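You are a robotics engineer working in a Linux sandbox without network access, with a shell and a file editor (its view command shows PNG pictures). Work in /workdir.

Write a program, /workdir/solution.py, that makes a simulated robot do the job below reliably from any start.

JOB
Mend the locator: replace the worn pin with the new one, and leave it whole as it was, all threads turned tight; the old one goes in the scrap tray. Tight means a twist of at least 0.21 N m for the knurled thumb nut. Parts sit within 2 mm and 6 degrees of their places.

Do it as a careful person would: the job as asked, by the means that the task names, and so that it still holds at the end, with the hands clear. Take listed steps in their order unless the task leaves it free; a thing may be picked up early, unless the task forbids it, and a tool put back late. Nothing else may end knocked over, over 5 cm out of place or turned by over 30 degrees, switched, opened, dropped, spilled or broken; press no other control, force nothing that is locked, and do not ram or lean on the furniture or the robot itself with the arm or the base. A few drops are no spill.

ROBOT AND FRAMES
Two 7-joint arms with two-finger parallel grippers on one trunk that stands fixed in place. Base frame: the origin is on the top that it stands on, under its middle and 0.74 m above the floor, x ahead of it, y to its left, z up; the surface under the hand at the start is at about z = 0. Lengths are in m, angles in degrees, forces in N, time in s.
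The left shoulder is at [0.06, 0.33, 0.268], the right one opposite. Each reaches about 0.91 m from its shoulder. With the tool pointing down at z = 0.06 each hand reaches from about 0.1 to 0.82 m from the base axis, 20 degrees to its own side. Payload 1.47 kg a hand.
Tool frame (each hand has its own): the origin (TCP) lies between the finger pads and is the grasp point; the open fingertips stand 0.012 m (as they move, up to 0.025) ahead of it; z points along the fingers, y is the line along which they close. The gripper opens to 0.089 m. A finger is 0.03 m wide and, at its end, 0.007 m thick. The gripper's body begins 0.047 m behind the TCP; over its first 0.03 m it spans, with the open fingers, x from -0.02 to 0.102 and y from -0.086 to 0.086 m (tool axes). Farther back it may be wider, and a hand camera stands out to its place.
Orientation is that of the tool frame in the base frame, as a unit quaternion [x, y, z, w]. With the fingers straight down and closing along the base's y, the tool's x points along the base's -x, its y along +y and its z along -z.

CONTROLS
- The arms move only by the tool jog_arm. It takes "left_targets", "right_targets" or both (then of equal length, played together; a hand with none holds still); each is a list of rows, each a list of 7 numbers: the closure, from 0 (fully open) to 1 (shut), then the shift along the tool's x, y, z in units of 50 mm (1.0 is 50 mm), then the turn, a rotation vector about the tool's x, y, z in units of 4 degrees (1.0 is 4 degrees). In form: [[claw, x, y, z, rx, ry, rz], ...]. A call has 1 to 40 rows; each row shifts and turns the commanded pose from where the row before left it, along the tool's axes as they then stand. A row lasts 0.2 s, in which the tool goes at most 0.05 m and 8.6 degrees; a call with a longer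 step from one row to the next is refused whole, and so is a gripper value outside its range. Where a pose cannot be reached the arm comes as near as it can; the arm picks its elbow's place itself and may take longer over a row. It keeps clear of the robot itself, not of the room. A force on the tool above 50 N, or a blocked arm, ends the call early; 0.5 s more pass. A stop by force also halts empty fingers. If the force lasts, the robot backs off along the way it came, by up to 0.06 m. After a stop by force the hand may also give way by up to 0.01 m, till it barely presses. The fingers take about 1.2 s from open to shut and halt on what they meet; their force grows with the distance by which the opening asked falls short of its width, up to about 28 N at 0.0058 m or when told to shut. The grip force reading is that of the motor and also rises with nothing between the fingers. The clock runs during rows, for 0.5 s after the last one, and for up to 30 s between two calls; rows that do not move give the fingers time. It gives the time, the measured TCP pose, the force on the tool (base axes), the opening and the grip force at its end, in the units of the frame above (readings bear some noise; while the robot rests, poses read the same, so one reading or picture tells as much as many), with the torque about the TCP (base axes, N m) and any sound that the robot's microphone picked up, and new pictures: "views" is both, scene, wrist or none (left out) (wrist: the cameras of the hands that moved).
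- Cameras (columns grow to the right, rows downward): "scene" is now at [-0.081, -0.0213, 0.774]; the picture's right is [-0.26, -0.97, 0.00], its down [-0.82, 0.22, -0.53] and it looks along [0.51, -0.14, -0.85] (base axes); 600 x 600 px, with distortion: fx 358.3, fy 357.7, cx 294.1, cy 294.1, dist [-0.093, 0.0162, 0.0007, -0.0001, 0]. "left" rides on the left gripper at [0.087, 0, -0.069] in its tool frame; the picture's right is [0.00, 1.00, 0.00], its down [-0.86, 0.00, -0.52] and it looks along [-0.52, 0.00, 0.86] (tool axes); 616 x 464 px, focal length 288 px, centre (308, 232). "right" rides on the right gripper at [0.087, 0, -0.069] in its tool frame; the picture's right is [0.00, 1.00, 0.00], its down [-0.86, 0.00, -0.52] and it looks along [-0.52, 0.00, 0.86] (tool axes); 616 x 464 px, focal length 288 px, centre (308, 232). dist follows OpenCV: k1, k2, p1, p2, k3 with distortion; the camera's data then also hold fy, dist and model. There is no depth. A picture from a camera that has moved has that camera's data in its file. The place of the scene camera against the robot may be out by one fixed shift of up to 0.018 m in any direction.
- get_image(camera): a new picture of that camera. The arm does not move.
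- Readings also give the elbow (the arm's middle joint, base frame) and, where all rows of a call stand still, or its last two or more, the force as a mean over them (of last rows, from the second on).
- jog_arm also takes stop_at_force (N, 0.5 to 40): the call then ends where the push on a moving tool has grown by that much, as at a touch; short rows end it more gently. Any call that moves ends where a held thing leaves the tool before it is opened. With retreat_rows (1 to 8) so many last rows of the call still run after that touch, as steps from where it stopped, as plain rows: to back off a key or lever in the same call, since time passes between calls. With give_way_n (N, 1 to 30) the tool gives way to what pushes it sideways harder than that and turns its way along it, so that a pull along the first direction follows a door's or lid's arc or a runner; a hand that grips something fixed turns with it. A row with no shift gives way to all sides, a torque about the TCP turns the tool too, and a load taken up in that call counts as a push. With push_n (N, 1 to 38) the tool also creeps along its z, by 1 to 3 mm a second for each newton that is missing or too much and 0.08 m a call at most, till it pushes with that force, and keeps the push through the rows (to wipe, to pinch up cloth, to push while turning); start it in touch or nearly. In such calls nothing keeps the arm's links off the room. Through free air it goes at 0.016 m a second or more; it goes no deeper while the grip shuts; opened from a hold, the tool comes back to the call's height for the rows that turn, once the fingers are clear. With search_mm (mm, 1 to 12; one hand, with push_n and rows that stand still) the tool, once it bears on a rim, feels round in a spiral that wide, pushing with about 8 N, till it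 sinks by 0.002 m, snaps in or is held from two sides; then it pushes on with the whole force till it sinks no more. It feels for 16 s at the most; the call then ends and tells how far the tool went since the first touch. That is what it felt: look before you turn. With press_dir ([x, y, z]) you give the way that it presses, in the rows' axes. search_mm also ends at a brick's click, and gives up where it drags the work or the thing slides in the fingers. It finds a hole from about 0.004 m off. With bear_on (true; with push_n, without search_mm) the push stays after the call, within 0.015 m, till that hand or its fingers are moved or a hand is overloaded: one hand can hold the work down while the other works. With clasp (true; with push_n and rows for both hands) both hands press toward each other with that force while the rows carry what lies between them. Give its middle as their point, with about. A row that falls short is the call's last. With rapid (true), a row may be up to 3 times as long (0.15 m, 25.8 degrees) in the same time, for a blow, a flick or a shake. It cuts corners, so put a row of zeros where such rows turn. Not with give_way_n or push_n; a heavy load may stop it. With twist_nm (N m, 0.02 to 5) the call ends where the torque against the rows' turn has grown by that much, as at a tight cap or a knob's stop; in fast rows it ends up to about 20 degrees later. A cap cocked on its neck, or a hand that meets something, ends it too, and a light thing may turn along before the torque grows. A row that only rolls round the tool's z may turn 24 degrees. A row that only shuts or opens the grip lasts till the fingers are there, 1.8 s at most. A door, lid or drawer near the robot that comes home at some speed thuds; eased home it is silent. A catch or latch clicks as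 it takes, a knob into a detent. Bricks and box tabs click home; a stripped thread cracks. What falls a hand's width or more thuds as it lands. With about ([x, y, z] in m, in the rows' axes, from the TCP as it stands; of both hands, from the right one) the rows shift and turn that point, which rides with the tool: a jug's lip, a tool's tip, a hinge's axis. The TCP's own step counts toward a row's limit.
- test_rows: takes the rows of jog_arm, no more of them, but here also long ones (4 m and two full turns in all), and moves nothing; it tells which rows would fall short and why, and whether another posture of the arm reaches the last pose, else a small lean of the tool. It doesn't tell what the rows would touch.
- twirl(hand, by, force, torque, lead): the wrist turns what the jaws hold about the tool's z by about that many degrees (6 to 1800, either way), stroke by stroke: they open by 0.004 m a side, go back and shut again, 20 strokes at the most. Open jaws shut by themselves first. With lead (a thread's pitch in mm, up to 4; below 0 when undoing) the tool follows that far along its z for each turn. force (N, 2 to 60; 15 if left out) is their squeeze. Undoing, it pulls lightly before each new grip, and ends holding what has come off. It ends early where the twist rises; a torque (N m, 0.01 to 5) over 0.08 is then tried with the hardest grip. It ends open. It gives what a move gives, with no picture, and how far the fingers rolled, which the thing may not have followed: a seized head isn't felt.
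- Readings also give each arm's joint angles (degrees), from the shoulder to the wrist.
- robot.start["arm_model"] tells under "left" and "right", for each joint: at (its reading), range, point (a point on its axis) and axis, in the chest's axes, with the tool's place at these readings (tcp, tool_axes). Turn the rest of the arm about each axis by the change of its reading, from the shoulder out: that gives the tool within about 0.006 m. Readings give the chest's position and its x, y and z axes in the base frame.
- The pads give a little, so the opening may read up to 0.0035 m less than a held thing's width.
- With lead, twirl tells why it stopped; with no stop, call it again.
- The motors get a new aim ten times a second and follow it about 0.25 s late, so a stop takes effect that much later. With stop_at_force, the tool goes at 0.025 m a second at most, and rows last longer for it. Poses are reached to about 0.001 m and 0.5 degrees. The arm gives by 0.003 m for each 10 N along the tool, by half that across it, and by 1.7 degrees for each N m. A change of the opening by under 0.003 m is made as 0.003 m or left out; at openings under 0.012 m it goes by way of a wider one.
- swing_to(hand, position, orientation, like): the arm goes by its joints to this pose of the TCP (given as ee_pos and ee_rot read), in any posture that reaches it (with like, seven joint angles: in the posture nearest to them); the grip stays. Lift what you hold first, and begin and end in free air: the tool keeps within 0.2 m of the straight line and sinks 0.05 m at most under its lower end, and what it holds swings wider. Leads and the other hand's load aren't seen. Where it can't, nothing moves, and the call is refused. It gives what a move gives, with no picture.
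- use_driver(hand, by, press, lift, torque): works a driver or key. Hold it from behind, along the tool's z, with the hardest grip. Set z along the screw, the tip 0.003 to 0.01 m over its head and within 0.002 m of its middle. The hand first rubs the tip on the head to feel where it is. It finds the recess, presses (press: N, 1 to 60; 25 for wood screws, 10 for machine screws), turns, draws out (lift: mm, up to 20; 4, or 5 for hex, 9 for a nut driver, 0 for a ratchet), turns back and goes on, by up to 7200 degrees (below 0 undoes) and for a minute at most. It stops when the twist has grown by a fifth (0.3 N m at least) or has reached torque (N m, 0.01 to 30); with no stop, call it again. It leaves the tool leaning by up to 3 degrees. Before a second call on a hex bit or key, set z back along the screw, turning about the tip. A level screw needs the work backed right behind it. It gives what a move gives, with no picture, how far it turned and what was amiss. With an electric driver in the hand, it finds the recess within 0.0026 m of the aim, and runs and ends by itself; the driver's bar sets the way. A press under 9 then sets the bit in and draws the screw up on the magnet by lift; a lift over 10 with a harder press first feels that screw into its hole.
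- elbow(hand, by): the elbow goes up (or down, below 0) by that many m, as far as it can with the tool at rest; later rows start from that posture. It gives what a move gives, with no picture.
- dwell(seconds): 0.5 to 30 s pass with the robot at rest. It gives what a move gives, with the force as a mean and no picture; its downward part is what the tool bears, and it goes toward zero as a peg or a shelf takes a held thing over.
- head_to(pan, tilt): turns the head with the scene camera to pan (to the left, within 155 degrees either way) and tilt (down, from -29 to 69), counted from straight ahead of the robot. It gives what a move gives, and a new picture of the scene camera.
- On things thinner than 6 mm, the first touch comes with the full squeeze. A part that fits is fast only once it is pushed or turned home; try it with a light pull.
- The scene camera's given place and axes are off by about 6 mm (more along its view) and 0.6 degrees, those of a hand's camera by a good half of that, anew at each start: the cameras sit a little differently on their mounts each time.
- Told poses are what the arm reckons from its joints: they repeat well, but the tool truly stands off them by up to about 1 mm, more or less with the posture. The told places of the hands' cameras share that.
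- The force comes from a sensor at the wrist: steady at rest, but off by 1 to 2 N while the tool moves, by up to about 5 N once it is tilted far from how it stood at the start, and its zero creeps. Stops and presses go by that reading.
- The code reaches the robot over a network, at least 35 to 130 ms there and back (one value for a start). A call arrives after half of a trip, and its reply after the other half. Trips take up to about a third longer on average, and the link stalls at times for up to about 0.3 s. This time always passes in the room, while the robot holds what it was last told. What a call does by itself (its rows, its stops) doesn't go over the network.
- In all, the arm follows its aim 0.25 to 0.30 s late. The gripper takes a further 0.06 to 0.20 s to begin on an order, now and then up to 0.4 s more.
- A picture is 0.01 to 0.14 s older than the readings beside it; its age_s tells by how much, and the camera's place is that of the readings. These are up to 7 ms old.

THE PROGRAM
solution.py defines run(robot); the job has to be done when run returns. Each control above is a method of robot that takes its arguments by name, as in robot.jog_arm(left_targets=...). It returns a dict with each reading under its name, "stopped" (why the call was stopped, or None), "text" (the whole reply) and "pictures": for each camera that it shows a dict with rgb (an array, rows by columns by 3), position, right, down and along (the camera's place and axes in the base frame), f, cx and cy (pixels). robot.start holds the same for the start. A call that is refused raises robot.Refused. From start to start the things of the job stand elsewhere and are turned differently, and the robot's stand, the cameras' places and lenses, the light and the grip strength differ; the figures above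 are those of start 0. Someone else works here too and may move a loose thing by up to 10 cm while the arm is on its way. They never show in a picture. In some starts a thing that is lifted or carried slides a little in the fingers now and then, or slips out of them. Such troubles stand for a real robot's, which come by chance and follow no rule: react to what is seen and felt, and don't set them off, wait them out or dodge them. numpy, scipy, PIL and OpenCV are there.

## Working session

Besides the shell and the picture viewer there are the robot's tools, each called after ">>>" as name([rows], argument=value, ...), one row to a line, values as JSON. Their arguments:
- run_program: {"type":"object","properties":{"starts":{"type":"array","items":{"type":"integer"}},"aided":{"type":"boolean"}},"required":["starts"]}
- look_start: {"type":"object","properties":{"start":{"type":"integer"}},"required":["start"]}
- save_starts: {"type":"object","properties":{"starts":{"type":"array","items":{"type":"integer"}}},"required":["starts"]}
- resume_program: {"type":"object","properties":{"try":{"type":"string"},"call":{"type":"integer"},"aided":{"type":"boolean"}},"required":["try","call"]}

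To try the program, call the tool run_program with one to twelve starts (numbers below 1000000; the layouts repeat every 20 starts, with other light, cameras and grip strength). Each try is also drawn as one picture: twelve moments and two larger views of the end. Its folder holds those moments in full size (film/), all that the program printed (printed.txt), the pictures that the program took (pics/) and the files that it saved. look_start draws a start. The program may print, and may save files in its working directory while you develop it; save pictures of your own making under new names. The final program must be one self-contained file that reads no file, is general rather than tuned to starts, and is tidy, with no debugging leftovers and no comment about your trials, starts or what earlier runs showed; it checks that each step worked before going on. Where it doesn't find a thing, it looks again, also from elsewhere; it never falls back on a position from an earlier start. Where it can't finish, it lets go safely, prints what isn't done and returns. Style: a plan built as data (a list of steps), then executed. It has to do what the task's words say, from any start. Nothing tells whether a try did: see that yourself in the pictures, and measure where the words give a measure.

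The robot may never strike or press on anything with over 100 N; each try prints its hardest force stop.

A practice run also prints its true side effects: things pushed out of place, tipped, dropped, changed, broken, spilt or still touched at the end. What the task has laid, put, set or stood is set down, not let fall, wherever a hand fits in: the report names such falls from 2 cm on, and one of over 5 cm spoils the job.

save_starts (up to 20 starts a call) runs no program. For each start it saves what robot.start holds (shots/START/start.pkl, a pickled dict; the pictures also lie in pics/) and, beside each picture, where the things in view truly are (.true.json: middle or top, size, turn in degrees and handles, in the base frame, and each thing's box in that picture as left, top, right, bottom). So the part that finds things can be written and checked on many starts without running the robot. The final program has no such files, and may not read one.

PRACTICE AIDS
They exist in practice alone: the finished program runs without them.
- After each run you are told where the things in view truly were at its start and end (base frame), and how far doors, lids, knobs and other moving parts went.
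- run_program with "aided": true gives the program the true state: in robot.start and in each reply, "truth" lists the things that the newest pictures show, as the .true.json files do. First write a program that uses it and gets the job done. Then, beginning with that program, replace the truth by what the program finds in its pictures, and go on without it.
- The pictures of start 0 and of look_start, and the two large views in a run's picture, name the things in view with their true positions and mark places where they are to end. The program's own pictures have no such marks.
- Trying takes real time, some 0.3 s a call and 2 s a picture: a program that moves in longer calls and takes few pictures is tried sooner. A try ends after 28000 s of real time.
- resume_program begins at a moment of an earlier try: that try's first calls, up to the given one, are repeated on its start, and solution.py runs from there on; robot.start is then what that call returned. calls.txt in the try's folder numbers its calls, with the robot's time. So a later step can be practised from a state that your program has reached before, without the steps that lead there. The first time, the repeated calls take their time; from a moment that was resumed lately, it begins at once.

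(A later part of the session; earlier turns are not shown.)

```bash
cd /workdir; cat dev/p0_head.py dev/p1_shapes.py dev/p2_hand.py
```

```text
"""Mend the locator: swap its worn pin for the new one and screw it together again.

Lengths are in metres, angles in degrees, forces in newtons. A hand's attitude is a roll about the
vertical and then a tilt about the line along which the fingers close (above 0: camera side up).
"""
from collections import namedtuple
from itertools import islice, product

import cv2
import numpy as np
from scipy import ndimage
from scipy.optimize import approx_fprime, least_squares
from scipy.spatial.transform import Rotation

UP = np.array([0.0, 0.0, 1.0])


class Trouble(Exception):
    """Something did not go as it should; the step may be tried again."""


# ---------------------------------------------------------------- geometry

Pose = namedtuple("Pose", "axes at")


def turn(axis, degrees):
    return Rotation.from_euler(axis, degrees, degrees=True).as_matrix()


def apply(pose, points):
    return np.asarray(points) @ pose.axes.T + pose.at


def compose(outer, inner):
    return Pose(outer.axes @ inner.axes, apply(outer, inner.at))


def invert(pose):
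    return Pose(pose.axes.T, -pose.axes.T @ pose.at)


def heading(vector):
    return np.degrees(np.arctan2(vector[1], vector[0]))


def wrap(angle, period=360.0):
    return (angle + period / 2) % period - period / 2


def attitude(roll, tilt=0.0):
    return turn("y", 180) @ turn("z", roll) @ turn("y", tilt)


def at_height(point, z):
    return np.array([point[0], point[1], z])


# ---------------------------------------------------------------- the things of the job

# A shape is a colour and convex pieces, in a frame with its origin under the middle and x along its length.
Shape = namedtuple("Shape", "colour pieces")


def box(length, width, bottom, top):
    return np.array(list(product((-length / 2, length / 2), (-width / 2, width / 2), (bottom, top))))


def drum(*rings):
    """A round piece from rings (radius, height)."""
    around = np.linspace(0, 2 * np.pi, 24, endpoint=False)
    return np.array([(r * np.cos(a), r * np.sin(a), z) for r, z in rings for a in around])


def filled(piece, spacing):
    """Points all through a piece of eight corners."""
    points = piece.reshape(2, 2, 2, 3)
    for axis in range(3):
        first, last = np.split(points, 2, axis)
        shares = np.linspace(0, 1, 2 + int(np.linalg.norm(last - first, axis=-1).max() / spacing))
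        points = np.concatenate([first + share * (last - first) for share in shares], axis)
    return points.reshape(-1, 3)


def placed(x, y, z, yaw=0.0):
    return Pose(turn("z", yaw), np.array([x, y, z], float))


STUD, STUD_TOP, POST_TOP, PIN_TOP = 0.042, 0.142, 0.104, 0.169
PITCH, THREAD_START = 0.00125, 0.1396
TRAY_FLOOR, HOLDER_FLOOR = 0.004, 0.008

NUT = Shape("brass", [drum((0.014, 0.006), (0.014, 0.018)), drum((0.008, 0), (0.008, 0.006))])
PLATE = Shape("blue", [box(0.124, 0.050, 0, 0.012)])
BLOCK = Shape("grey", [box(0.116, 0.042, 0, 0.016), drum((0.0155, 0.016), (0.0155, 0.022))])
PIN_PIECES = [drum((0.008, 0.025), (0.008, 0.075), (0.006, 0.084), (0.003, 0.090)),
              drum((0.011, 0.020), (0.011, 0.025)), drum((0.006, 0), (0.006, 0.020))]
NEW_PIN, WORN_PIN = Shape("brass", PIN_PIECES), Shape("dark", PIN_PIECES)
TRAY = Shape("red", [np.r_[box(0.150, 0.108, 0.03, 0.035), box(0.138, 0.120, 0.03, 0.035), box(0.138, 0.108, 0, 0)]])
TRAY_INSIDE = box(0.132, 0.102, 0, TRAY_FLOOR)
HOLDER = drum((0.032, 0), (0.032, 0.028))
FIXTURE = [box(0.150, 0.100, 0, 0.014), box(0.112, 0.070, 0, 0.030), box(0.110, 0.034, 0, POST_TOP)] + [
    drum((0.004, POST_TOP), (0.004, STUD_TOP)) + [x, 0, 0] for x in (-STUD, STUD)]
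LEAFLET_FOOT = Shape("not green", [np.array([(x, y, 1.43 * x + 0.002) for x in (0, 0.08) for y in (-0.21, 0.21)])])
LEAFLET = [box(0.195 - x, 0.43, 0, 1.43 * x + 0.006 if x < 0.08 else 0.28) + [(0.195 + x) / 2, 0, 0]
           for x in np.linspace(0, 0.08, 17)]
ROBOT = [drum((0.055, 0), (0.055, 0.6)), box(0.15, 0.07, 0, 0.16)] + [
    drum((0.07, 0), (0.07, 0.36)) + [0.06, y, 0] for y in (-0.33, 0.33)]

NUT_SEATS = [placed(-STUD, 0, 0.132), placed(STUD, 0, 0.132)]
BLOCK_SEAT, PLATE_SEAT, PIN_SEAT = placed(0, 0, 0.116), placed(0, 0, POST_TOP), placed(0, 0, 0.079)
NUT_PAIR = Shape("brass", [apply(seat, NUT.pieces[0]) for seat in NUT_SEATS])

BAR_PROPS = [(lean, 0) for lean in (20, 40, 90, 140, 160)] + [(0, bank) for bank in (25, 55, 90, 132, 155)]
PIN_PROPS = [(lean, 0) for lean in (25, 50, 72, 112, 135)]


class Part:
    """A loose part: jaws `width` apart hold it at `hold` over its foot, their tips `depth` beyond that.

    It can rest at any of `leans` from upright. A sight of it counts if the share `clarity` of its outline fits.
    `pose` is where it was last seen or left. While `hand` holds it, `grip` is its pose in the tool frame.
    """

    def __init__(self, name, shape, seat, width, hold, depth, leans, clarity):
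        self.name, self.shape, self.seat = name, shape, seat
        self.width, self.hold, self.depth = width, np.array([0, 0, hold]), depth
        self.leans, self.clarity = leans, clarity
        self.corners = np.concatenate(shape.pieces)
        self.body = filled(np.array(list(product(*zip(self.corners.min(axis=0), self.corners.max(axis=0))))), 0.008)
        self.is_bar, self.is_pin, self.is_nut = width > 0.04, shape.pieces is PIN_PIECES, shape is NUT
        self.least_width = 0.008 if self.is_nut else width - 0.006
        self.flat = [(lean, 0) for lean in leans if lean != 90 or not self.is_bar]
        self.propped = BAR_PROPS if self.is_bar else PIN_PROPS if self.is_pin else []
        self.pose = self.hand = self.grip = None
        self.seated, self.lost, self.bad_grasps = shape is not NEW_PIN, False, []

    def astray(self, complaint):
        """Notes that the part has to be looked for, and gives the trouble to raise."""
        self.lost, self.seated = True, False
        return Trouble(f"the {self.name} {complaint}")

    def rests(self, level, slants):
        """Poses, but for their place, in which it touches a level. A slant is a lean and a turn about its length."""
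        for lean, bank in slants:
            for yaw in range(0, 360 if lean % 180 or bank else 180 if self.is_bar else 1, 12):
                axes = turn("z", yaw) @ turn("y", lean) @ turn("x", bank)
                yield Pose(axes, UP * (level - (self.corners @ axes.T)[:, 2].min()))


def new_parts():
    return {part.name: part for part in (
        Part("first nut", NUT, NUT_SEATS[0], 0.028, 0.012, 0.009, (0, 47, 90, 180), 0.5),
        Part("second nut", NUT, NUT_SEATS[1], 0.028, 0.012, 0.009, (0, 47, 90, 180), 0.5),
        Part("rest block", BLOCK, BLOCK_SEAT, 0.042, 0.008, 0.0055, (0, 90, 180), 0.5),
        Part("keeper plate", PLATE, PLATE_SEAT, 0.050, 0.006, 0.004, (0, 90), 0.55),
        Part("worn pin", WORN_PIN, PIN_SEAT, 0.016, 0.064, 0.012, (0, 93.3), 0.3),
        Part("new pin", NEW_PIN, PIN_SEAT, 0.016, 0.060, 0.015, (0, 93.3), 0.35))}


def is_banked(pose):
    """Whether a bar is turned well up toward one of its long edges."""
    return abs(pose.axes[2, 1]) > 0.6


def upright_tilt(grip):
    """The tilt of the hand at which a part so gripped stands upright."""
    return np.degrees(np.arctan2(grip.axes[0, 2], -grip.axes[2, 2]))


def lean_of(pose):
    return np.degrees(np.arccos(np.clip(pose.axes[2, 2], -1, 1)))


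# ---------------------------------------------------------------- hands

FULL_OPENING, WRIST = 0.0888, 0.247
WRIST_SWEEP = drum((0.13, -0.06), (0.10, -0.09), (0.06, -0.11))
EASY_POSTURE = [15, -50, -28, 128, -22, 97, -72]
Stance = namedtuple("Stance", "at roll tilt")


def pose_of(stance):
    return Pose(attitude(stance.roll, stance.tilt), np.asarray(stance.at, float))


def raised(stance, by):
    return stance._replace(at=stance.at + by * UP)


def fingertip(opening):
    """How far the fingertips stand ahead of the TCP."""
    return np.interp(opening, [0.0, 0.022, 0.036, 0.049, 0.062, 0.089],
                     [0.0246, 0.0254, 0.0246, 0.0232, 0.0208, 0.0122])


def finger_pieces(opening):
    """The two fingers and their links, as pieces of eight corners in the tool frame."""
    tip, inner = fingertip(opening), opening / 2
    blade = [(x, inner + y, tip + z) for x in (-0.015, 0.015)
             for y, z in ((0, 0), (0.007, 0), (0, -0.05), (0.012, -0.05))]
    link = [(x, y, z) for x in (-0.02, 0.02) for y, z in
            ((inner + 0.002, tip - 0.045), (inner + 0.028, tip - 0.045), (0.02, -0.07), (inner + 0.04, -0.07))]
    return [np.array(piece) * [1, side, 1] for piece in (blade, link) for side in (1, -1)]


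def body_pieces(opening):
    """The knuckles, the palm, the box on its back, the camera on its stalk and the wrist, in the tool frame."""
    slabs = [(0.055 + 0.42 * opening, (-0.02, -0.036), (0.02, -0.036), (-0.02, -0.08), (0.02, -0.08)),
             (0.054, (-0.027, -0.045), (0.027, -0.045), (-0.039, -0.155), (0.039, -0.155)),
             (0.020, (-0.059, -0.078), (-0.03, -0.078), (-0.059, -0.121), (-0.03, -0.121)),
             (0.016, (0.098, -0.062), (0.114, -0.086), (0.03, -0.103), (0.04, -0.131)),
             (0.055, (-0.055, -0.15), (0.055, -0.15), (-0.055, -0.25), (0.055, -0.25))]
    return [np.array([(x, y, z) for x, z in corners for y in (-half, half)]) for half, *corners in slabs]


def body_cloud(opening):
    return np.concatenate([filled(piece, 0.012) for piece in body_pieces(opening)])


def gripper_cloud(*openings):
    fingers = [filled(piece, 0.006) for opening in openings for piece in finger_pieces(opening)]
    return np.concatenate(fingers + [body_cloud(max(openings))])


def hang(part, grip, tilt):
    """How far a part so gripped hangs over the lowest corner of the fingers."""
    down = -attitude(0, tilt)[2]
    return np.max(np.concatenate(finger_pieces(part.width)) @ down) - np.max(apply(grip, part.corners) @ down)


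class Hand:
    """One arm with its gripper and camera. `aim` is the pose that the arm was last told to hold."""

    def __init__(self, robot, name):
        self.robot, self.name, self.reply = robot, name, robot.start
        self.side = 1 if name == "right" else -1
        self.shoulder = np.array(robot.start["arm_model"][name]["point"][0][:2])
        self.camera, self.locator, self.part = Camera(), None, None
        self.parked = self.fell_short = False
        self.closure = max(0.0, 1 - self.opening / FULL_OPENING)
        self.roll = self.roll_at(self.pose.at, self.reading("joint angles")[6])
        self.adopt_pose()

    def reading(self, what):
        return np.array(self.reply[f"{self.name}_{what}"])

    @property
    def pose(self):
        return Pose(Rotation.from_quat(self.reading("ee_rot")).as_matrix(), self.reading("ee_pos"))

    @property
    def stance(self):
        return Stance(self.aim.at, self.roll, self.tilt)

    @property
    def opening(self):
        return float(self.reading("grip_width"))

    @property
    def is_wound_up(self):
        """Whether the arm has failed to follow, its shoulder is near its stops or its wrist is bent over backward."""
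        joints = self.reading("joint angles")
        return self.fell_short or np.abs(joints[:3]).max() > 130 or abs(joints[4]) > 100 or joints[5] < 0

    def adopt_pose(self):
        self.aim = self.pose
        self.roll += wrap(90 - heading(self.aim.axes[:, 1]) - self.roll)
        self.tilt = np.degrees(np.arctan2(self.aim.axes[2, 0], -self.aim.axes[2, 2]))

    def reach(self, point):
        return np.linalg.norm(np.asarray(point)[..., :2] - self.shoulder, axis=-1)

    def is_cramped(self, stance):
        """Whether a stance brings the wrist so near to the shoulder that the arm has to fold right up."""
        return self.reach(apply(pose_of(stance), [0, 0, -WRIST])) < 0.28

    def roll_at(self, point, wrist):
        """The roll at which the last joint reads about `wrist` with the tool over this point."""
        return self.side * (wrist + 180) - heading(point[:2] - self.shoulder)

    def rolls_like(self, roll, point, period):
        """The rolls that equal this one within the period and that the wrist can take, easiest first."""
        middle, easy = self.roll_at(point, 0), self.roll_at(point, -70)
        rolls = np.arange(middle - 155 + (roll - middle + 155) % period, middle + 155, period)
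        return sorted(rolls, key=lambda candidate: abs(candidate - easy))

    def rows(self, stances, step, swing):
        """Rows from the aim through the stances, each of at most `step` and `swing`."""
        rows, last, start = [], self.aim, np.hstack(self.stance)
        for end in map(np.hstack, stances):
            span = end - start
            count = int(np.ceil(max(np.linalg.norm(span[:3]) / step, np.linalg.norm(span[3:]) / swing, 0.5)))
            for state in np.linspace(start, end, count + 1)[1:]:
                pose = Pose(attitude(*state[3:]), state[:3])
                change = compose(invert(last), pose)
                twist = Rotation.from_matrix(change.axes).as_rotvec(degrees=True)
                rows.append([float(v) for v in (self.closure, *change.at / 0.05, *twist / 4)])
                last = pose
            start = end
        return rows

    def can_follow(self, stances):
        try:
            reply = self.robot.test_rows(**{f"{self.name}_targets": self.rows(stances, 0.15, 45)})
        except self.robot.Refused:
            return False
        return "every row is in reach" in reply["text"]

    def jog(self, rows, **options):
        """Plays rows; tells why they were stopped, if they were."""
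        for k in range(0, len(rows), 40):
            self.reply = self.robot.jog_arm(**{f"{self.name}_targets": rows[k:k + 40]}, **options)
            if self.reply["stopped"]:
                self.adopt_pose()
                if "left the tool" in self.reply["stopped"]:
                    raise Trouble(f"the {self.name} hand lost what it held")
                return self.reply["stopped"]
        return None

    def follow(self, stances, step, **options):
        stopped = self.jog(self.rows(stances, step, 7.5), **options)
        if not stopped:
            self.aim, self.roll, self.tilt = pose_of(stances[-1]), stances[-1].roll, stances[-1].tilt
        return stopped

    def glide(self, *stances, step=0.036, within=0.012):
        """A move through free air."""
        stopped = self.follow(stances, step)
        if stopped:
            raise Trouble(f"the {self.name} arm was stopped ({stopped})")
        self.check_arrival(within)

    def check_arrival(self, within):
        miss = compose(invert(self.aim), self.pose)
        if max(np.linalg.norm(miss.at), 0.08 * Rotation.from_matrix(miss.axes).magnitude()) > within:
            self.fell_short = True
            self.adopt_pose()
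            raise Trouble(f"the {self.name} arm fell short of its aim")

    def unwind(self, stance):
        """Rises as far as it can and then swings to a stance, which it takes with the arm in an easy posture."""
        self.glide(self.stance._replace(at=at_height(self.aim.at, stance.at[2] + 0.04)), within=0.2)
        self.adopt_pose()
        self.reply = self.robot.swing_to(hand=self.name, position=stance.at.tolist(), like=EASY_POSTURE,
                                         orientation=Rotation.from_matrix(pose_of(stance).axes).as_quat().tolist())
        self.roll, self.fell_short = stance.roll, False
        self.adopt_pose()

    def settle(self, stance, within=0.0005):
        """Comes down to a stance in small steps, correcting on the way what the arm's friction leaves over."""
        rise = float(np.clip(self.aim.at[2] - stance.at[2], 0, 0.006))
        for _ in range(5):
            self.glide(raised(stance, rise), step=0.02)
            lean = Rotation.from_matrix(self.aim.axes.T @ self.pose.axes).as_rotvec(degrees=True)
            miss = self.pose.at - self.aim.at
            good = np.abs(miss).max() <= within and np.abs(lean).max() <= 800 * within
            if good and rise == 0:
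                break
            if not good:
                self.aim = compose(self.aim, Pose(Rotation.from_rotvec(0.7 * lean, degrees=True).as_matrix(),
                                                  0.7 * miss @ self.aim.axes))
            rise = 0 if good else max(rise - 0.003, 0)
        else:
            self.glide(stance)

    def feel(self, rise, force, step=0.004):
        """Moves slowly straight up or down; True if it met something on the way."""
        return bool(self.follow([raised(self.stance, rise)], step, stop_at_force=force))

    def grope(self):
        """Pushes lightly down, feeling round in a spiral, until the held thing has found its way and bears again."""
        self.jog([[self.closure, 0, 0, 0, 0, 0, 0]] * 2, push_n=4, search_mm=4, press_dir=(-self.aim.axes[2]).tolist())
        self.adopt_pose()

    def drag(self, shift):
        """Presses the fingertips down on what they touch, draws it along and lifts off."""
        stances = [self.stance] * 3 + [self.stance._replace(at=self.aim.at + shift)]
        self.follow(stances, 0.004, push_n=10, press_dir=(-self.aim.axes[2]).tolist())
        self.follow([raised(self.stance, 0.04)], 0.01)
        self.adopt_pose()

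    def twist(self, degrees, sink=0.0, **options):
        """Rolls about the tool's own axis while sinking along it; tells why it was stopped, if it was."""
        count = max(1, int(np.ceil(abs(degrees) / 22)))
        row = [float(v) for v in (self.closure, 0, 0, sink / count / 0.05, 0, 0, degrees / count / 4)]
        roll, self.roll = self.roll, self.roll + degrees / 2
        stopped = self.jog([row] * count, **options)
        if not stopped:
            self.aim = compose(self.aim, placed(0, 0, sink, degrees))
            self.check_arrival(0.012)
            self.roll = roll + degrees
        return stopped

    def open_to(self, opening):
        closure = float(np.clip(1 - opening / FULL_OPENING, 0, 1))
        if closure != self.closure:
            self.closure = closure
            self.jog([[closure, 0, 0, 0, 0, 0, 0]])

    def look(self):
        picture = self.robot.get_image(camera=self.name)["pictures"][self.name]
        return View(self.camera, picture, self.pose.at, self.opening)
```

```bash
cd /workdir; cat dev/p3_chart.py; sed -n 1,400p dev/p4_job.py
```

```text
# ---------------------------------------------------------------- the chart of the bench

class Chart:
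    """Heights over the bench. Space counts as free where a picture has shown the table through it."""

    CORNER, CELL, SIZE = np.array([-0.15, -0.75]), 0.005, (200, 300)
    LEVELS = np.arange(0, 0.27, 0.02)

    def __init__(self):
        self.cells = self.CORNER + (np.moveaxis(np.indices(self.SIZE), 0, -1) + 0.5) * self.CELL
        coarse = self.cells[::2, ::2] + self.CELL / 2
        self.voxels = np.stack([np.dstack([coarse, np.full(coarse.shape[:2], z)]) for z in self.LEVELS])
        self.by_robot = np.any([self.footprint(piece, 0.12) for piece in ROBOT], axis=0)
        self.clear()

    def clear(self):
        self.unseen = np.ones(self.voxels.shape[:3], bool)

    def carve(self, view):
        table = cv2.morphologyEx(view.masks["green"].astype(np.uint8), cv2.MORPH_CLOSE, np.ones((3, 3), np.uint8))
        table = cv2.erode(table, cv2.getStructuringElement(cv2.MORPH_ELLIPSE, (13, 13)), borderValue=0) > 0
        table &= ~view.hidden
        self.unseen[self.unseen] = ~view.at(table, view.project(self.voxels[self.unseen]))

    def beside_table(self):
        """The cells behind the table's near edge and beyond its sides."""
        beside = np.zeros(self.SIZE, bool)
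        rows, columns = np.nonzero(ndimage.binary_opening(~self.unseen[0], np.ones((5, 5))))
        if len(rows):
            beside[:2 * rows.min() + 4] = beside[:, :2 * columns.min() + 6] = beside[:, 2 * columns.max() - 4:] = True
        return beside

    def is_on_table(self, point):
        """Whether the table has been seen on all sides of a point."""
        offsets = (self.voxels[0][~self.unseen[0]] - point)[:, :2]
        offsets = offsets[np.linalg.norm(offsets, axis=1) < 0.15]
        return len(offsets) > 0 and offsets.min(axis=0).max() < 0.01 and offsets.max(axis=0).min() > -0.01

    def carved_heights(self):
        """How high unseen space reaches. Only what could stand on the table counts; beside it is a low ledge."""
        heights, solid = np.where(self.unseen[0], 0.02, 0.0), self.unseen[0] & ~self.beside_table()[::2, ::2]
        for z, unseen in zip(self.LEVELS, self.unseen):
            solid = unseen & ndimage.binary_dilation(solid)
            heights[solid] = z + 0.02
        return np.kron(heights, np.ones((2, 2)))

    def footprint(self, points, margin=0.0):
        return draw([(points[:, 1::-1] - self.CORNER[::-1]) / self.CELL - 0.5], self.SIZE, round(margin / self.CELL))

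    def patch_like(self, piece, yaws):
        """The pose in which a piece best covers a patch where no table has been seen, and has table round it."""
        unseen, matches = np.kron(self.unseen[0], np.ones((2, 2))), []
        for yaw in yaws:
            points = apply(placed(*self.cells.mean(axis=(0, 1)), 0, yaw), piece)
            body, rim = self.footprint(points), self.footprint(points, 0.04) & ~self.footprint(points)
            scores = cv2.filter2D(unseen, -1, body / body.sum() - rim / rim.sum()) * ~self.by_robot
            matches.append(Match(scores.max(), placed(*self.cells.reshape(-1, 2)[scores.argmax()], 0, yaw)))
        return max(matches, key=lambda match: match.score).pose

    def lookup(self, heights, points):
        index = np.clip(((points[..., :2] - self.CORNER) / self.CELL).astype(int), 0, np.array(self.SIZE) - 1)
        return heights[index[..., 0], index[..., 1]]

    def crowds_wrist(self, heights, stance):
        """Whether something stands where the housing of the wrist may be, which depends on the arm's posture."""
        points = apply(pose_of(stance), [0, 0, -WRIST]) + WRIST_SWEEP
        return np.any(self.lookup(heights, points) > points[:, 2])

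    def headroom(self, heights, cloud, stance):
        """The least height of the tool's points over what is under them."""
        points = apply(pose_of(stance), cloud)
        return np.min(points[:, 2] - self.lookup(heights, points))


# ---------------------------------------------------------------- the job

SURVEY_STATIONS = [(0.46, 0.36, 180), (0.46, 0.04, 180), (0.30, 0.02, 0), (0.30, 0.36, 0)]   # x, y outward, roll
STUDY_STATIONS = [(0.03, 0, 0.27, -130, 0), (0, 0, 0.205, -130, 0), (0, 0.03, 0.21, -40, 0),   # x, y, z, wrist, tilt
                  (0.04, -0.04, 0.25, -40, 20), (0, 0, 0.205, 50, 0), (0.02, 0.03, 0.23, 110, 0)]
GRASP_TILTS = (0, 15, -15, 30, -30, -45, 45, 60)
TABLE_TILTS = (-33, 63)
VIEW_RANGE = (0.22, 0.5)
STROKE, STROKE_Z, STROKE_OPENING = 280, 0.1655, 0.035
TIGHT, FIRM = 0.21, 0.33
NUT_AIMS = [radius * turn("z", bearing)[:, 0] for radius, spacing in ((0, 360), (0.0008, 90), (0.0016, 45))
            for bearing in range(0, 360, spacing)]

Grasp = namedtuple("Grasp", "hand stance opening")


class Job:
    """What is known about the bench, and the skills that the plan is made of."""

    def __init__(self, robot):
        self.robot, self.hands = robot, [Hand(robot, "right"), Hand(robot, "left")]
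        self.chart = Chart()
        self.locator = self.tray = self.holder = self.leaflet = None
        self.tightened = set()
        self.parts = new_parts()

    # ------------------------------------------------------------ getting about

    def heights(self, without=None):
        """The chart, with the things whose places are known drawn in."""
        heights = self.chart.carved_heights()
        heights[self.chart.by_robot] = heights[self.chart.by_robot].clip(0, 0.002)
        resting = [part for part in self.parts.values() if part.pose and not part.hand and not part.lost]
        fixed = [(pieces, pose) for pieces, pose in ((LEAFLET, self.leaflet), (FIXTURE, self.locator),
                                                     ([HOLDER], self.holder), (TRAY.pieces, self.tray)) if pose]
        for pieces, pose in fixed:
            heights[self.chart.footprint(apply(pose, pieces[0]), 0.025)] = 0
        for part in resting:
            heights[self.chart.footprint(apply(part.pose, part.corners), 0.015)] = 0
        loose = [(part.shape.pieces, part.pose) for part in resting if part is not without]
        for pieces, pose in fixed + [(ROBOT, placed(0, 0, 0))] + loose:
            for piece in pieces:
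                points = apply(pose, piece)
                heights = np.maximum(heights, self.chart.footprint(points) * points[:, 2].max())
            if pose is self.tray:
                heights[self.chart.footprint(apply(pose, TRAY_INSIDE), 0.005)] = TRAY_FLOOR
        return heights

    def cloud(self, hand):
        """Points of the gripper and of what it holds, in the tool frame."""
        points = gripper_cloud(hand.opening)
        if hand.part:
            points = np.r_[points, apply(hand.part.grip, hand.part.body)]
        return points

    def route(self, hand, goal):
        """Stances that lead to the goal: up, across over whatever stands between, and down."""
        heights, cloud = ndimage.maximum_filter(self.heights(), 5), self.cloud(hand)
        start, end = np.hstack(hand.stance), np.hstack(goal)
        count = int(max(np.linalg.norm((end - start)[:2]) / 0.035, np.linalg.norm((end - start)[3:]) / 15)) + 2
        stances = [Stance(state[:3], *state[3:]) for state in np.linspace(start, end, count)]
        levels = np.array([stance.at[2] for stance in stances])
        need = levels + [0.015 - self.chart.headroom(heights, cloud, stance) for stance in stances]
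        need = np.maximum(ndimage.maximum_filter1d(need, 3), levels)
        need = np.minimum(np.maximum.accumulate(need), np.maximum.accumulate(need[::-1])[::-1]).clip(0, 0.42)
        return [stance._replace(at=at_height(stance.at, z)) for stance, z in zip(stances, need)] + [goal]

    def can_get_to(self, hand, goal):
        """Whether the arm reaches the goal from above; a hand at work is first taken out of the way."""
        if hand.reach(goal.at) > 0.78:
            return False
        self.make_way(hand)
        route = self.route(hand, goal)
        return hand.can_follow(route[:-2:max(1, len(route) // 8)] + route[-2:])

    def travel(self, hand, goal, within=0.012):
        self.make_way(hand)
        hand.parked = False
        hand.glide(*self.route(hand, goal), within=within)

    def hands_for(self, point):
        """The hands, that one first which is best placed to work at a point; the one already at work is preferred."""
        return sorted(self.hands, key=lambda hand: abs(hand.reach(point) - 0.42) + 0.15 * hand.parked)

    def make_way(self, hand):
        for other in self.hands:
            if other is not hand or hand.fell_short or hand.is_wound_up and not hand.part:
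                self.park(other)

    def park(self, hand):
        spot = np.array([0.28, -0.48 * hand.side, 0.36])
        stance = Stance(spot, hand.roll_at(spot, -100), 0)
        if not hand.parked and not hand.is_wound_up:
            hand.glide(*self.route(hand, stance), within=0.05)
        if hand.is_wound_up:
            hand.unwind(stance)
        hand.parked = True

    def above(self, hand, stance, gap=0.018):
        """The stance, raised until the tool is that far over everything under it."""
        headroom = self.chart.headroom(ndimage.maximum_filter(self.heights(), 5), self.cloud(hand), stance)
        return raised(stance, max(gap - headroom, 0))

    # ------------------------------------------------------------ finding things

    def look(self, hand):
        view = hand.look()
        self.chart.carve(view)
        return view

    def scan(self, hand):
        """Views of the bench from high up, on this hand's side."""
        for x, y, roll in SURVEY_STATIONS:
            self.travel(hand, Stance(np.array([x, -y * hand.side, 0.38]), roll * hand.side, 0), within=0.05)
            yield self.look(hand)

    def survey(self):
        """Finds the locator and the tray, and lets each hand measure the locator for itself."""
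        self.locator = None
        views = [view for hand in self.hands for view in self.scan(hand)]
        rests = [placed(0, 0, 0, yaw) for yaw in range(0, 180, 10)]
        matches = sorted((match for view in views for match in view.spot(NUT_PAIR, rests)), key=lambda m: -m.score)
        if not matches or matches[0].score < 0.6:
            raise Trouble("the locator was not found")
        self.note_locator(matches[0].pose)
        for hand in self.hands[::-1]:
            views += self.study(hand)
        self.chart.clear()
        for view in views:
            self.chart.carve(view)
        self.note_locator(self.hands[0].locator)
        if not self.spot_tray(views):
            raise Trouble("the scrap tray was not found")
        self.note_new_pin(views)
        self.note_leaflet(views)

    def note_locator(self, pose):
        self.locator = pose
        for part in self.parts.values():
            if part.seated:
                part.pose = compose(pose, part.seat)

    def study(self, hand):
        """Looks at the locator from several sides, to measure both it and how the camera sits."""
        views = []
        for x, y, z, wrist, tilt in STUDY_STATIONS:
            roll = hand.roll_at(self.locator.at, wrist)
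            self.travel(hand, Stance(at_height(self.locator.at, z) + attitude(roll) @ [x, y, 0], roll, tilt))
            views.append(self.look(hand))
        share, hand.locator = calibrate(views, self.locator)
        if share < 0.65:
            raise Trouble(f"the {hand.name} camera does not see the locator clearly")
        return views

    def spot_tray(self, views):
        """Finds the tray in whichever view shows it best; False if none does."""
        rests = [placed(0, 0, 0, yaw) for yaw in range(0, 180, 15)]
        matches = [(match, view) for view in views for match in view.spot(TRAY, rests)[:1] if match.score > 0.3]
        return any(self.confirm_tray(view, match.pose) for match, view in sorted(matches, key=lambda m: -m[0].score))

    def confirm_tray(self, view, rough):
        change, share = fit(lambda change: [(view, TRAY, slid(rough, change), [])], [0.02, 0.02, 10], (24, 12, 6, 4))
        if share > 0.5:
            self.tray = slid(rough, change)
        return share > 0.5

    def find_tray(self, hand):
        """Measures the tray anew from where the hand is; looks round for it if it is no longer there."""
        view = self.look(hand)
        if not (self.confirm_tray(view, self.tray) or self.spot_tray([view])
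                or any(self.spot_tray([view]) for view in self.scan(hand))):
            raise Trouble("the scrap tray was not found")
        return view

    def note_new_pin(self, views):
        """The new pin stands in its holder where most views agree on it."""
        pin, rest = self.parts["new pin"], placed(0, 0, HOLDER_FLOOR)
        head = Shape("brass", PIN_PIECES[:2])
        matches = [match for view in views for match in view.spot(head, [rest])[:2] if match.score > 0.5]
        agreement = [sum(other.score for other in matches if np.linalg.norm(other.pose.at - match.pose.at) < 0.008)
                     for match in matches]
        pin.lost = not matches or max(agreement) < 2
        pin.pose = placed(*self.locator.at) if pin.lost else matches[int(np.argmax(agreement))].pose
        self.holder = None if pin.lost else placed(*pin.pose.at[:2], 0)

    def note_leaflet(self, views):
        """The chart alone takes the leaning leaflet for a wall; its outline, if seen well, tells where it slopes."""
        rough = self.chart.patch_like(LEAFLET[0], range(-30, 31, 3))
        change, share = fit(lambda change: [(view, LEAFLET_FOOT, slid(rough, change), []) for view in views],
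                            [0.02, 0.02, 5], (24, 12, 6, 3))
        self.leaflet = slid(rough, change) if share > 0.15 else None

    def confirm(self, view, part):
        """Measures a part anew near where it is thought to rest; False if it is not there."""
        start, is_round = part.pose, not part.is_bar and abs(part.pose.axes[2, 2]) > 0.8

        def moved(change):
            return nudged(slid(start, change), [0, 0, change[3], 0, 0, 0])

        change, share = fit(lambda change: [(view, part.shape, moved(change), [])],
                            [0.005, 0.005, 0.01 if is_round else 5, 0.001 if part.is_bar else 0.0003], (12, 6, 3, 2))
        if share < part.clarity or view.overlap(part.shape, moved(change)) < 0.6:
            return False
        part.pose = slid(start, change)
        return True

    def sightings(self, views, part):
        """Places at which the part may lie in these views, best first."""
        heights, found = self.heights(without=part), []
        rests = list(part.rests(0.0, part.flat)) + ([placed(0, 0, HOLDER_FLOOR)] if part.shape is NEW_PIN else [])
        for score, pose in sorted((m for view in views for m in view.spot(part.shape, rests)), key=lambda m: -m.score):
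            middle = apply(pose, part.corners).mean(axis=0)
            if (score > 0.35 and all(np.linalg.norm(middle - other) > 0.025 for _, other in found)
                    and self.chart.lookup(heights, middle) < 0.1 and self.chart.is_on_table(middle)
                    and self.is_vacant(part, pose)):
                found.append((score + overlap_in(views, part, pose), middle))
        return [middle for _, middle in sorted(found, key=lambda pair: -pair[0])]

    def views_round(self, point, height, wrists):
        """Views of a place from several sides. The hand stays clear of the robot's trunk and of the back wall."""
        over, views = np.array([np.clip(point[0], *VIEW_RANGE), point[1], point[2] + height]), []
        for hand in self.hands_for(over):
            for wrist in sorted(wrists, key=lambda wrist: abs(hand.roll_at(over, wrist) - hand.roll)):
                stance = self.above(hand, Stance(over, hand.roll_at(over, wrist), 0))
                if self.can_get_to(hand, stance):
                    self.travel(hand, stance)
                    views.append(self.look(hand))
            if len(views) > 1:
                break
        return views

    def likely_places(self, part):
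        """Where to look for a part: round the place where it was last, then all over the bench."""
        last, top = apply(part.pose, part.hold), at_height(self.locator.at, POST_TOP)
        if np.linalg.norm((last - top)[:2]) < 0.1 and last[2] > POST_TOP:
            yield top
        yield from self.sightings(self.views_round(at_height(last, 0), 0.27, (-110, 30)), part)[:2]
        yield from (at_height(last, 0), top)
        for hand in self.hands:
            yield from self.sightings(list(self.scan(hand)), part)[:3]
        yield self.tray.at

    def search(self, part):
        """Looks for a part until it is found and measured."""
        part.lost, part.seated, tried = True, False, []
        for point in self.likely_places(part):
            if all(np.linalg.norm(point - other) > 0.04 for other in tried):
                tried.append(point)
                if self.examine(part, point):
                    return
        raise Trouble(f"the {part.name} was not found")

    def examine(self, part, point):
        """Looks closely at a place; True if the part is near it, in whichever pose."""
        views = self.views_round(point, 0.12, (-125, -10, 105))
        if np.linalg.norm(point - self.tray.at) < 0.15:
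            self.spot_tray(views)
        share, pose = measure(views, part, point, self.levels_at(point, part), lambda at: self.is_vacant(part, at))
        if len(views) < 2 or share < part.clarity:
            return False
        end_for_end = part.is_bar and pose.axes[:, 0] @ part.pose.axes[:, 0] < 0 and abs(pose.axes[2, 2]) > 0.99
        part.pose, part.lost = slid(pose, [0, 0, 180 * end_for_end]), False
        ends = apply(compose(invert(compose(self.locator, part.seat)), pose), [[0, 0, 0], [0, 0, 0.02]])
        part.seated = np.abs(ends - [[0, 0, 0], [0, 0, 0.02]]).max() < 0.002
        if part.shape is NEW_PIN and lean_of(pose) < 10 and abs(pose.at[2] - HOLDER_FLOOR) < 0.002:
            self.holder = placed(*pose.at[:2], 0)
        return True

    def is_vacant(self, part, pose):
        """False if the part's twin, the other nut, is known to be at this place."""
        return all(np.linalg.norm(apply(other.pose, other.hold) - apply(pose, part.hold)) > 0.02
                   for other in self.parts.values()
                   if other is not part and other.shape is part.shape and not other.hand and not other.lost)

    def levels_at(self, point, part):
        """The heights of what a part at this place may rest on."""
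        near = np.linalg.norm(self.chart.cells - point[:2], axis=-1) < 0.03
        if self.leaflet:
            near &= ~self.chart.footprint(apply(self.leaflet, LEAFLET[0]))
        levels = {0.0, *self.heights(without=part)[near].round(3)}
        if point[2] >= POST_TOP:
            levels |= {part.seat.at[2], STUD_TOP}
        if part.shape is NEW_PIN:
            levels.add(HOLDER_FLOOR)
        return sorted(level for level in levels if level <= STUD_TOP)

    # ------------------------------------------------------------ taking and leaving

    def resting_tilts(self, part, grip):
        """The tilts in which a part so gripped can be left: (quarter turns from how it is wanted, tilt).

        The worn pin is wanted lying; it is laid down at a slope, foot first.
        """
        turns = ((0, 70), (0, -70), (1, 0)) if part.shape is WORN_PIN else ((0, 0), (1, 90), (1, -90), (2, 180))
        least = -50 if part.shape is NEW_PIN else -22 if part.shape is WORN_PIN else TABLE_TILTS[0]
        tilts = [(lack, wrap(upright_tilt(grip) + by)) for lack, by in turns]
        return sorted(((lack, tilt) for lack, tilt in tilts
                       if least <= tilt <= TABLE_TILTS[1] and hang(part, grip, tilt) < 0.012),
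                      key=lambda ending: (ending[0], abs(ending[1])))

    def holds(self, part, pose):
        """Hands, rolls and points with which to take a part, each with the cost of its awkwardness.

        A nut that is not flat can also be taken askew or by its faces, if only to bring it into the open.
        """
        is_round = not part.is_bar and abs(pose.axes[2, 2]) > 0.8
        square = 90 - heading(pose.axes[:, 1]) if part.is_bar else 0 if is_round else -heading(pose.axes[:, 2])
        period = 15 if is_round or part.is_nut else 180
        aside = 0.028 if part.is_bar else 0.006 if part.is_pin else 0.0105
        shifts = (0,) if part.seated else () if part.is_bar and is_banked(pose) else (0, aside, -aside)
        for hand, shift in product(self.hands, shifts):
            for order, roll in enumerate(hand.rolls_like(square, pose.at, period)):
                along = pose.axes[:, 0] if part.is_bar else attitude(roll)[:, 0]
                askew = 0 if is_round else abs(wrap(roll - square, 180))
                cost = order * period / 30 + 90 * bool(shift) + 30 * min(askew, 110 - askew)
                yield hand, roll, apply(pose, part.hold) + shift * along + 0.005 * (askew > 70) * UP, cost

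    def grasps(self, part, pose):
        """The ways to take a part that lies in this pose without touching anything else, best first."""
        heights, options, tip = self.heights(without=part), [], fingertip(part.width)
        widened = ndimage.maximum_filter(heights, 5)
        clouds = {gap: gripper_cloud(part.width, part.width + gap) for gap in (0.02, 0.009)}
        body, goal = body_cloud(FULL_OPENING), (self.tray if part.shape is WORN_PIN else self.locator).at
        for (hand, roll, hold, cost), tilt in product(self.holds(part, pose), GRASP_TILTS):
            stance = Stance(hold - (tip - part.depth) * attitude(roll, tilt)[:, 2], roll, tilt)
            shorts = {gap: max(0.0019 - self.chart.headroom(heights, clouds[gap], stance), 0) for gap in clouds}
            gap = min(shorts, key=shorts.get)
            stance = raised(stance, shorts[gap])
            drop = part.depth * np.cos(np.radians(tilt)) + 0.015 * abs(np.sin(np.radians(tilt))) - shorts[gap]
            endings = self.resting_tilts(part, compose(invert(pose_of(stance)), pose))
            if drop < 0.003 or not endings or hand.reach(hold) > 0.76:
                continue
            if any(name == hand.name and abs(r - roll) < 40 and t == tilt for name, r, t in part.bad_grasps):
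                continue
            stretch = max(abs(hand.reach(hold) - 0.44) - 0.16, 0) + max(hand.reach(goal) - 0.6, 0)
            cost += (200 * endings[0][0] + max(abs(endings[0][1]), abs(tilt)) + 3000 * shorts[gap]
                     + 15 * (part.is_bar and self.is_back_to_front(part, hand, roll))
                     + 10 * (self.chart.headroom(widened, body, stance) < 0.005)
                     + 10 * (self.chart.headroom(widened, clouds[gap], stance) < 0) + 20 * (gap < 0.02)
                     + 20 * (hand.side < 0) + 400 * stretch + 25 * hand.is_cramped(stance)
                     + 700 * self.chart.crowds_wrist(heights, stance))
            options.append((cost, Grasp(hand, stance, part.width + gap)))
        return [grasp for _, grasp in sorted(options, key=lambda option: option[0])]

    def is_back_to_front(self, part, hand, roll):
        """Whether a bar so taken needs the more awkward roll to go on the locator the way round that it was."""
        easy = hand.rolls_like(-heading(self.locator.axes[:, 0]), self.locator.at, 180)[0]
        return abs(wrap(roll + heading(part.pose.axes[:, 0]) - heading(self.locator.axes[:, 0]) - easy)) > 90

    def approach(self, part):
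        """Brings an open hand over the part; gives the hand and the stance in which to take it."""
        for _ in range(4):
            if part.lost:
                self.search(part)
            grasps = (grasp for grasp in self.grasps(part, part.pose)[:25] if self.can_get_to(grasp.hand, grasp.stance))
            hand, stance, opening = next(grasps, Grasp(None, None, None))
            if not hand:
                self.draw_out(part)
                continue
            part.bad_grasps.append((hand.name, stance.roll, stance.tilt))
            hand.open_to(opening)
            self.travel(hand, self.above(hand, stance))
            before = part.pose
            if part.seated:
                part.pose = compose(hand.locator, part.seat)
            elif not self.confirm(self.look(hand), part):
                part.lost = True
                continue
            change = compose(part.pose, invert(before))
            return hand, Stance(apply(change, stance.at), stance.roll - heading(change.axes[:, 0]), stance.tilt)
        raise Trouble(f"the {part.name} is not where it seemed to be")

    def freeing_shifts(self, part):
        """Shifts, shortest first, that bring a part to where it can be taken, or that tip a bar off its edge."""
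        heights, body = self.heights(without=part), apply(part.pose, part.body)
        if part.is_bar and is_banked(part.pose):
            yield from (length * turn("z", heading(part.pose.axes[:, 2]))[:, 0] for length in (-0.045, 0.045))
        for length, bearing in product((0.02, 0.04, 0.07, 0.10, 0.14), range(0, 360, 30)):
            shift = length * turn("z", bearing)[:, 0]
            clashes = [np.sum(self.chart.lookup(heights, body + share * shift) > body[:, 2] + 0.005)
                       for share in np.linspace(0, 1, 9)]
            if max(clashes) == clashes[0] and self.grasps(part, slid(part.pose, shift)):
                yield shift

    def drags(self, part):
        """Hands, stances and shifts with which shut fingertips on a part can free it and touch nothing else."""
        heights, cloud = self.heights(without=part), gripper_cloud(0)
        middle, length = apply(part.pose, part.body.mean(axis=0)), part.pose.axes[:, 0 if part.is_bar else 2]
        for shift in self.freeing_shifts(part):
            aside = 0.007 * shift / np.linalg.norm(shift) if part.is_nut else 0.035 * length
            touches = sorted((middle, middle + aside, middle - aside), key=lambda touch: -touch @ shift)
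            for touch, tilt, hand in product(touches, GRASP_TILTS, self.hands_for(middle)):
                for roll in hand.rolls_like(0, touch, 15):
                    tool = cloud @ attitude(roll, tilt).T
                    tip = tool[tool[:, 2] < tool[:, 2].min() + 0.001].mean(axis=0)
                    stroke = [Stance(touch - tip + share * shift, roll, tilt) for share in np.linspace(0, 1, 9)]
                    if all(self.chart.headroom(heights, cloud, stance) > 0 for stance in stroke):
                        yield hand, stroke[0], shift
```

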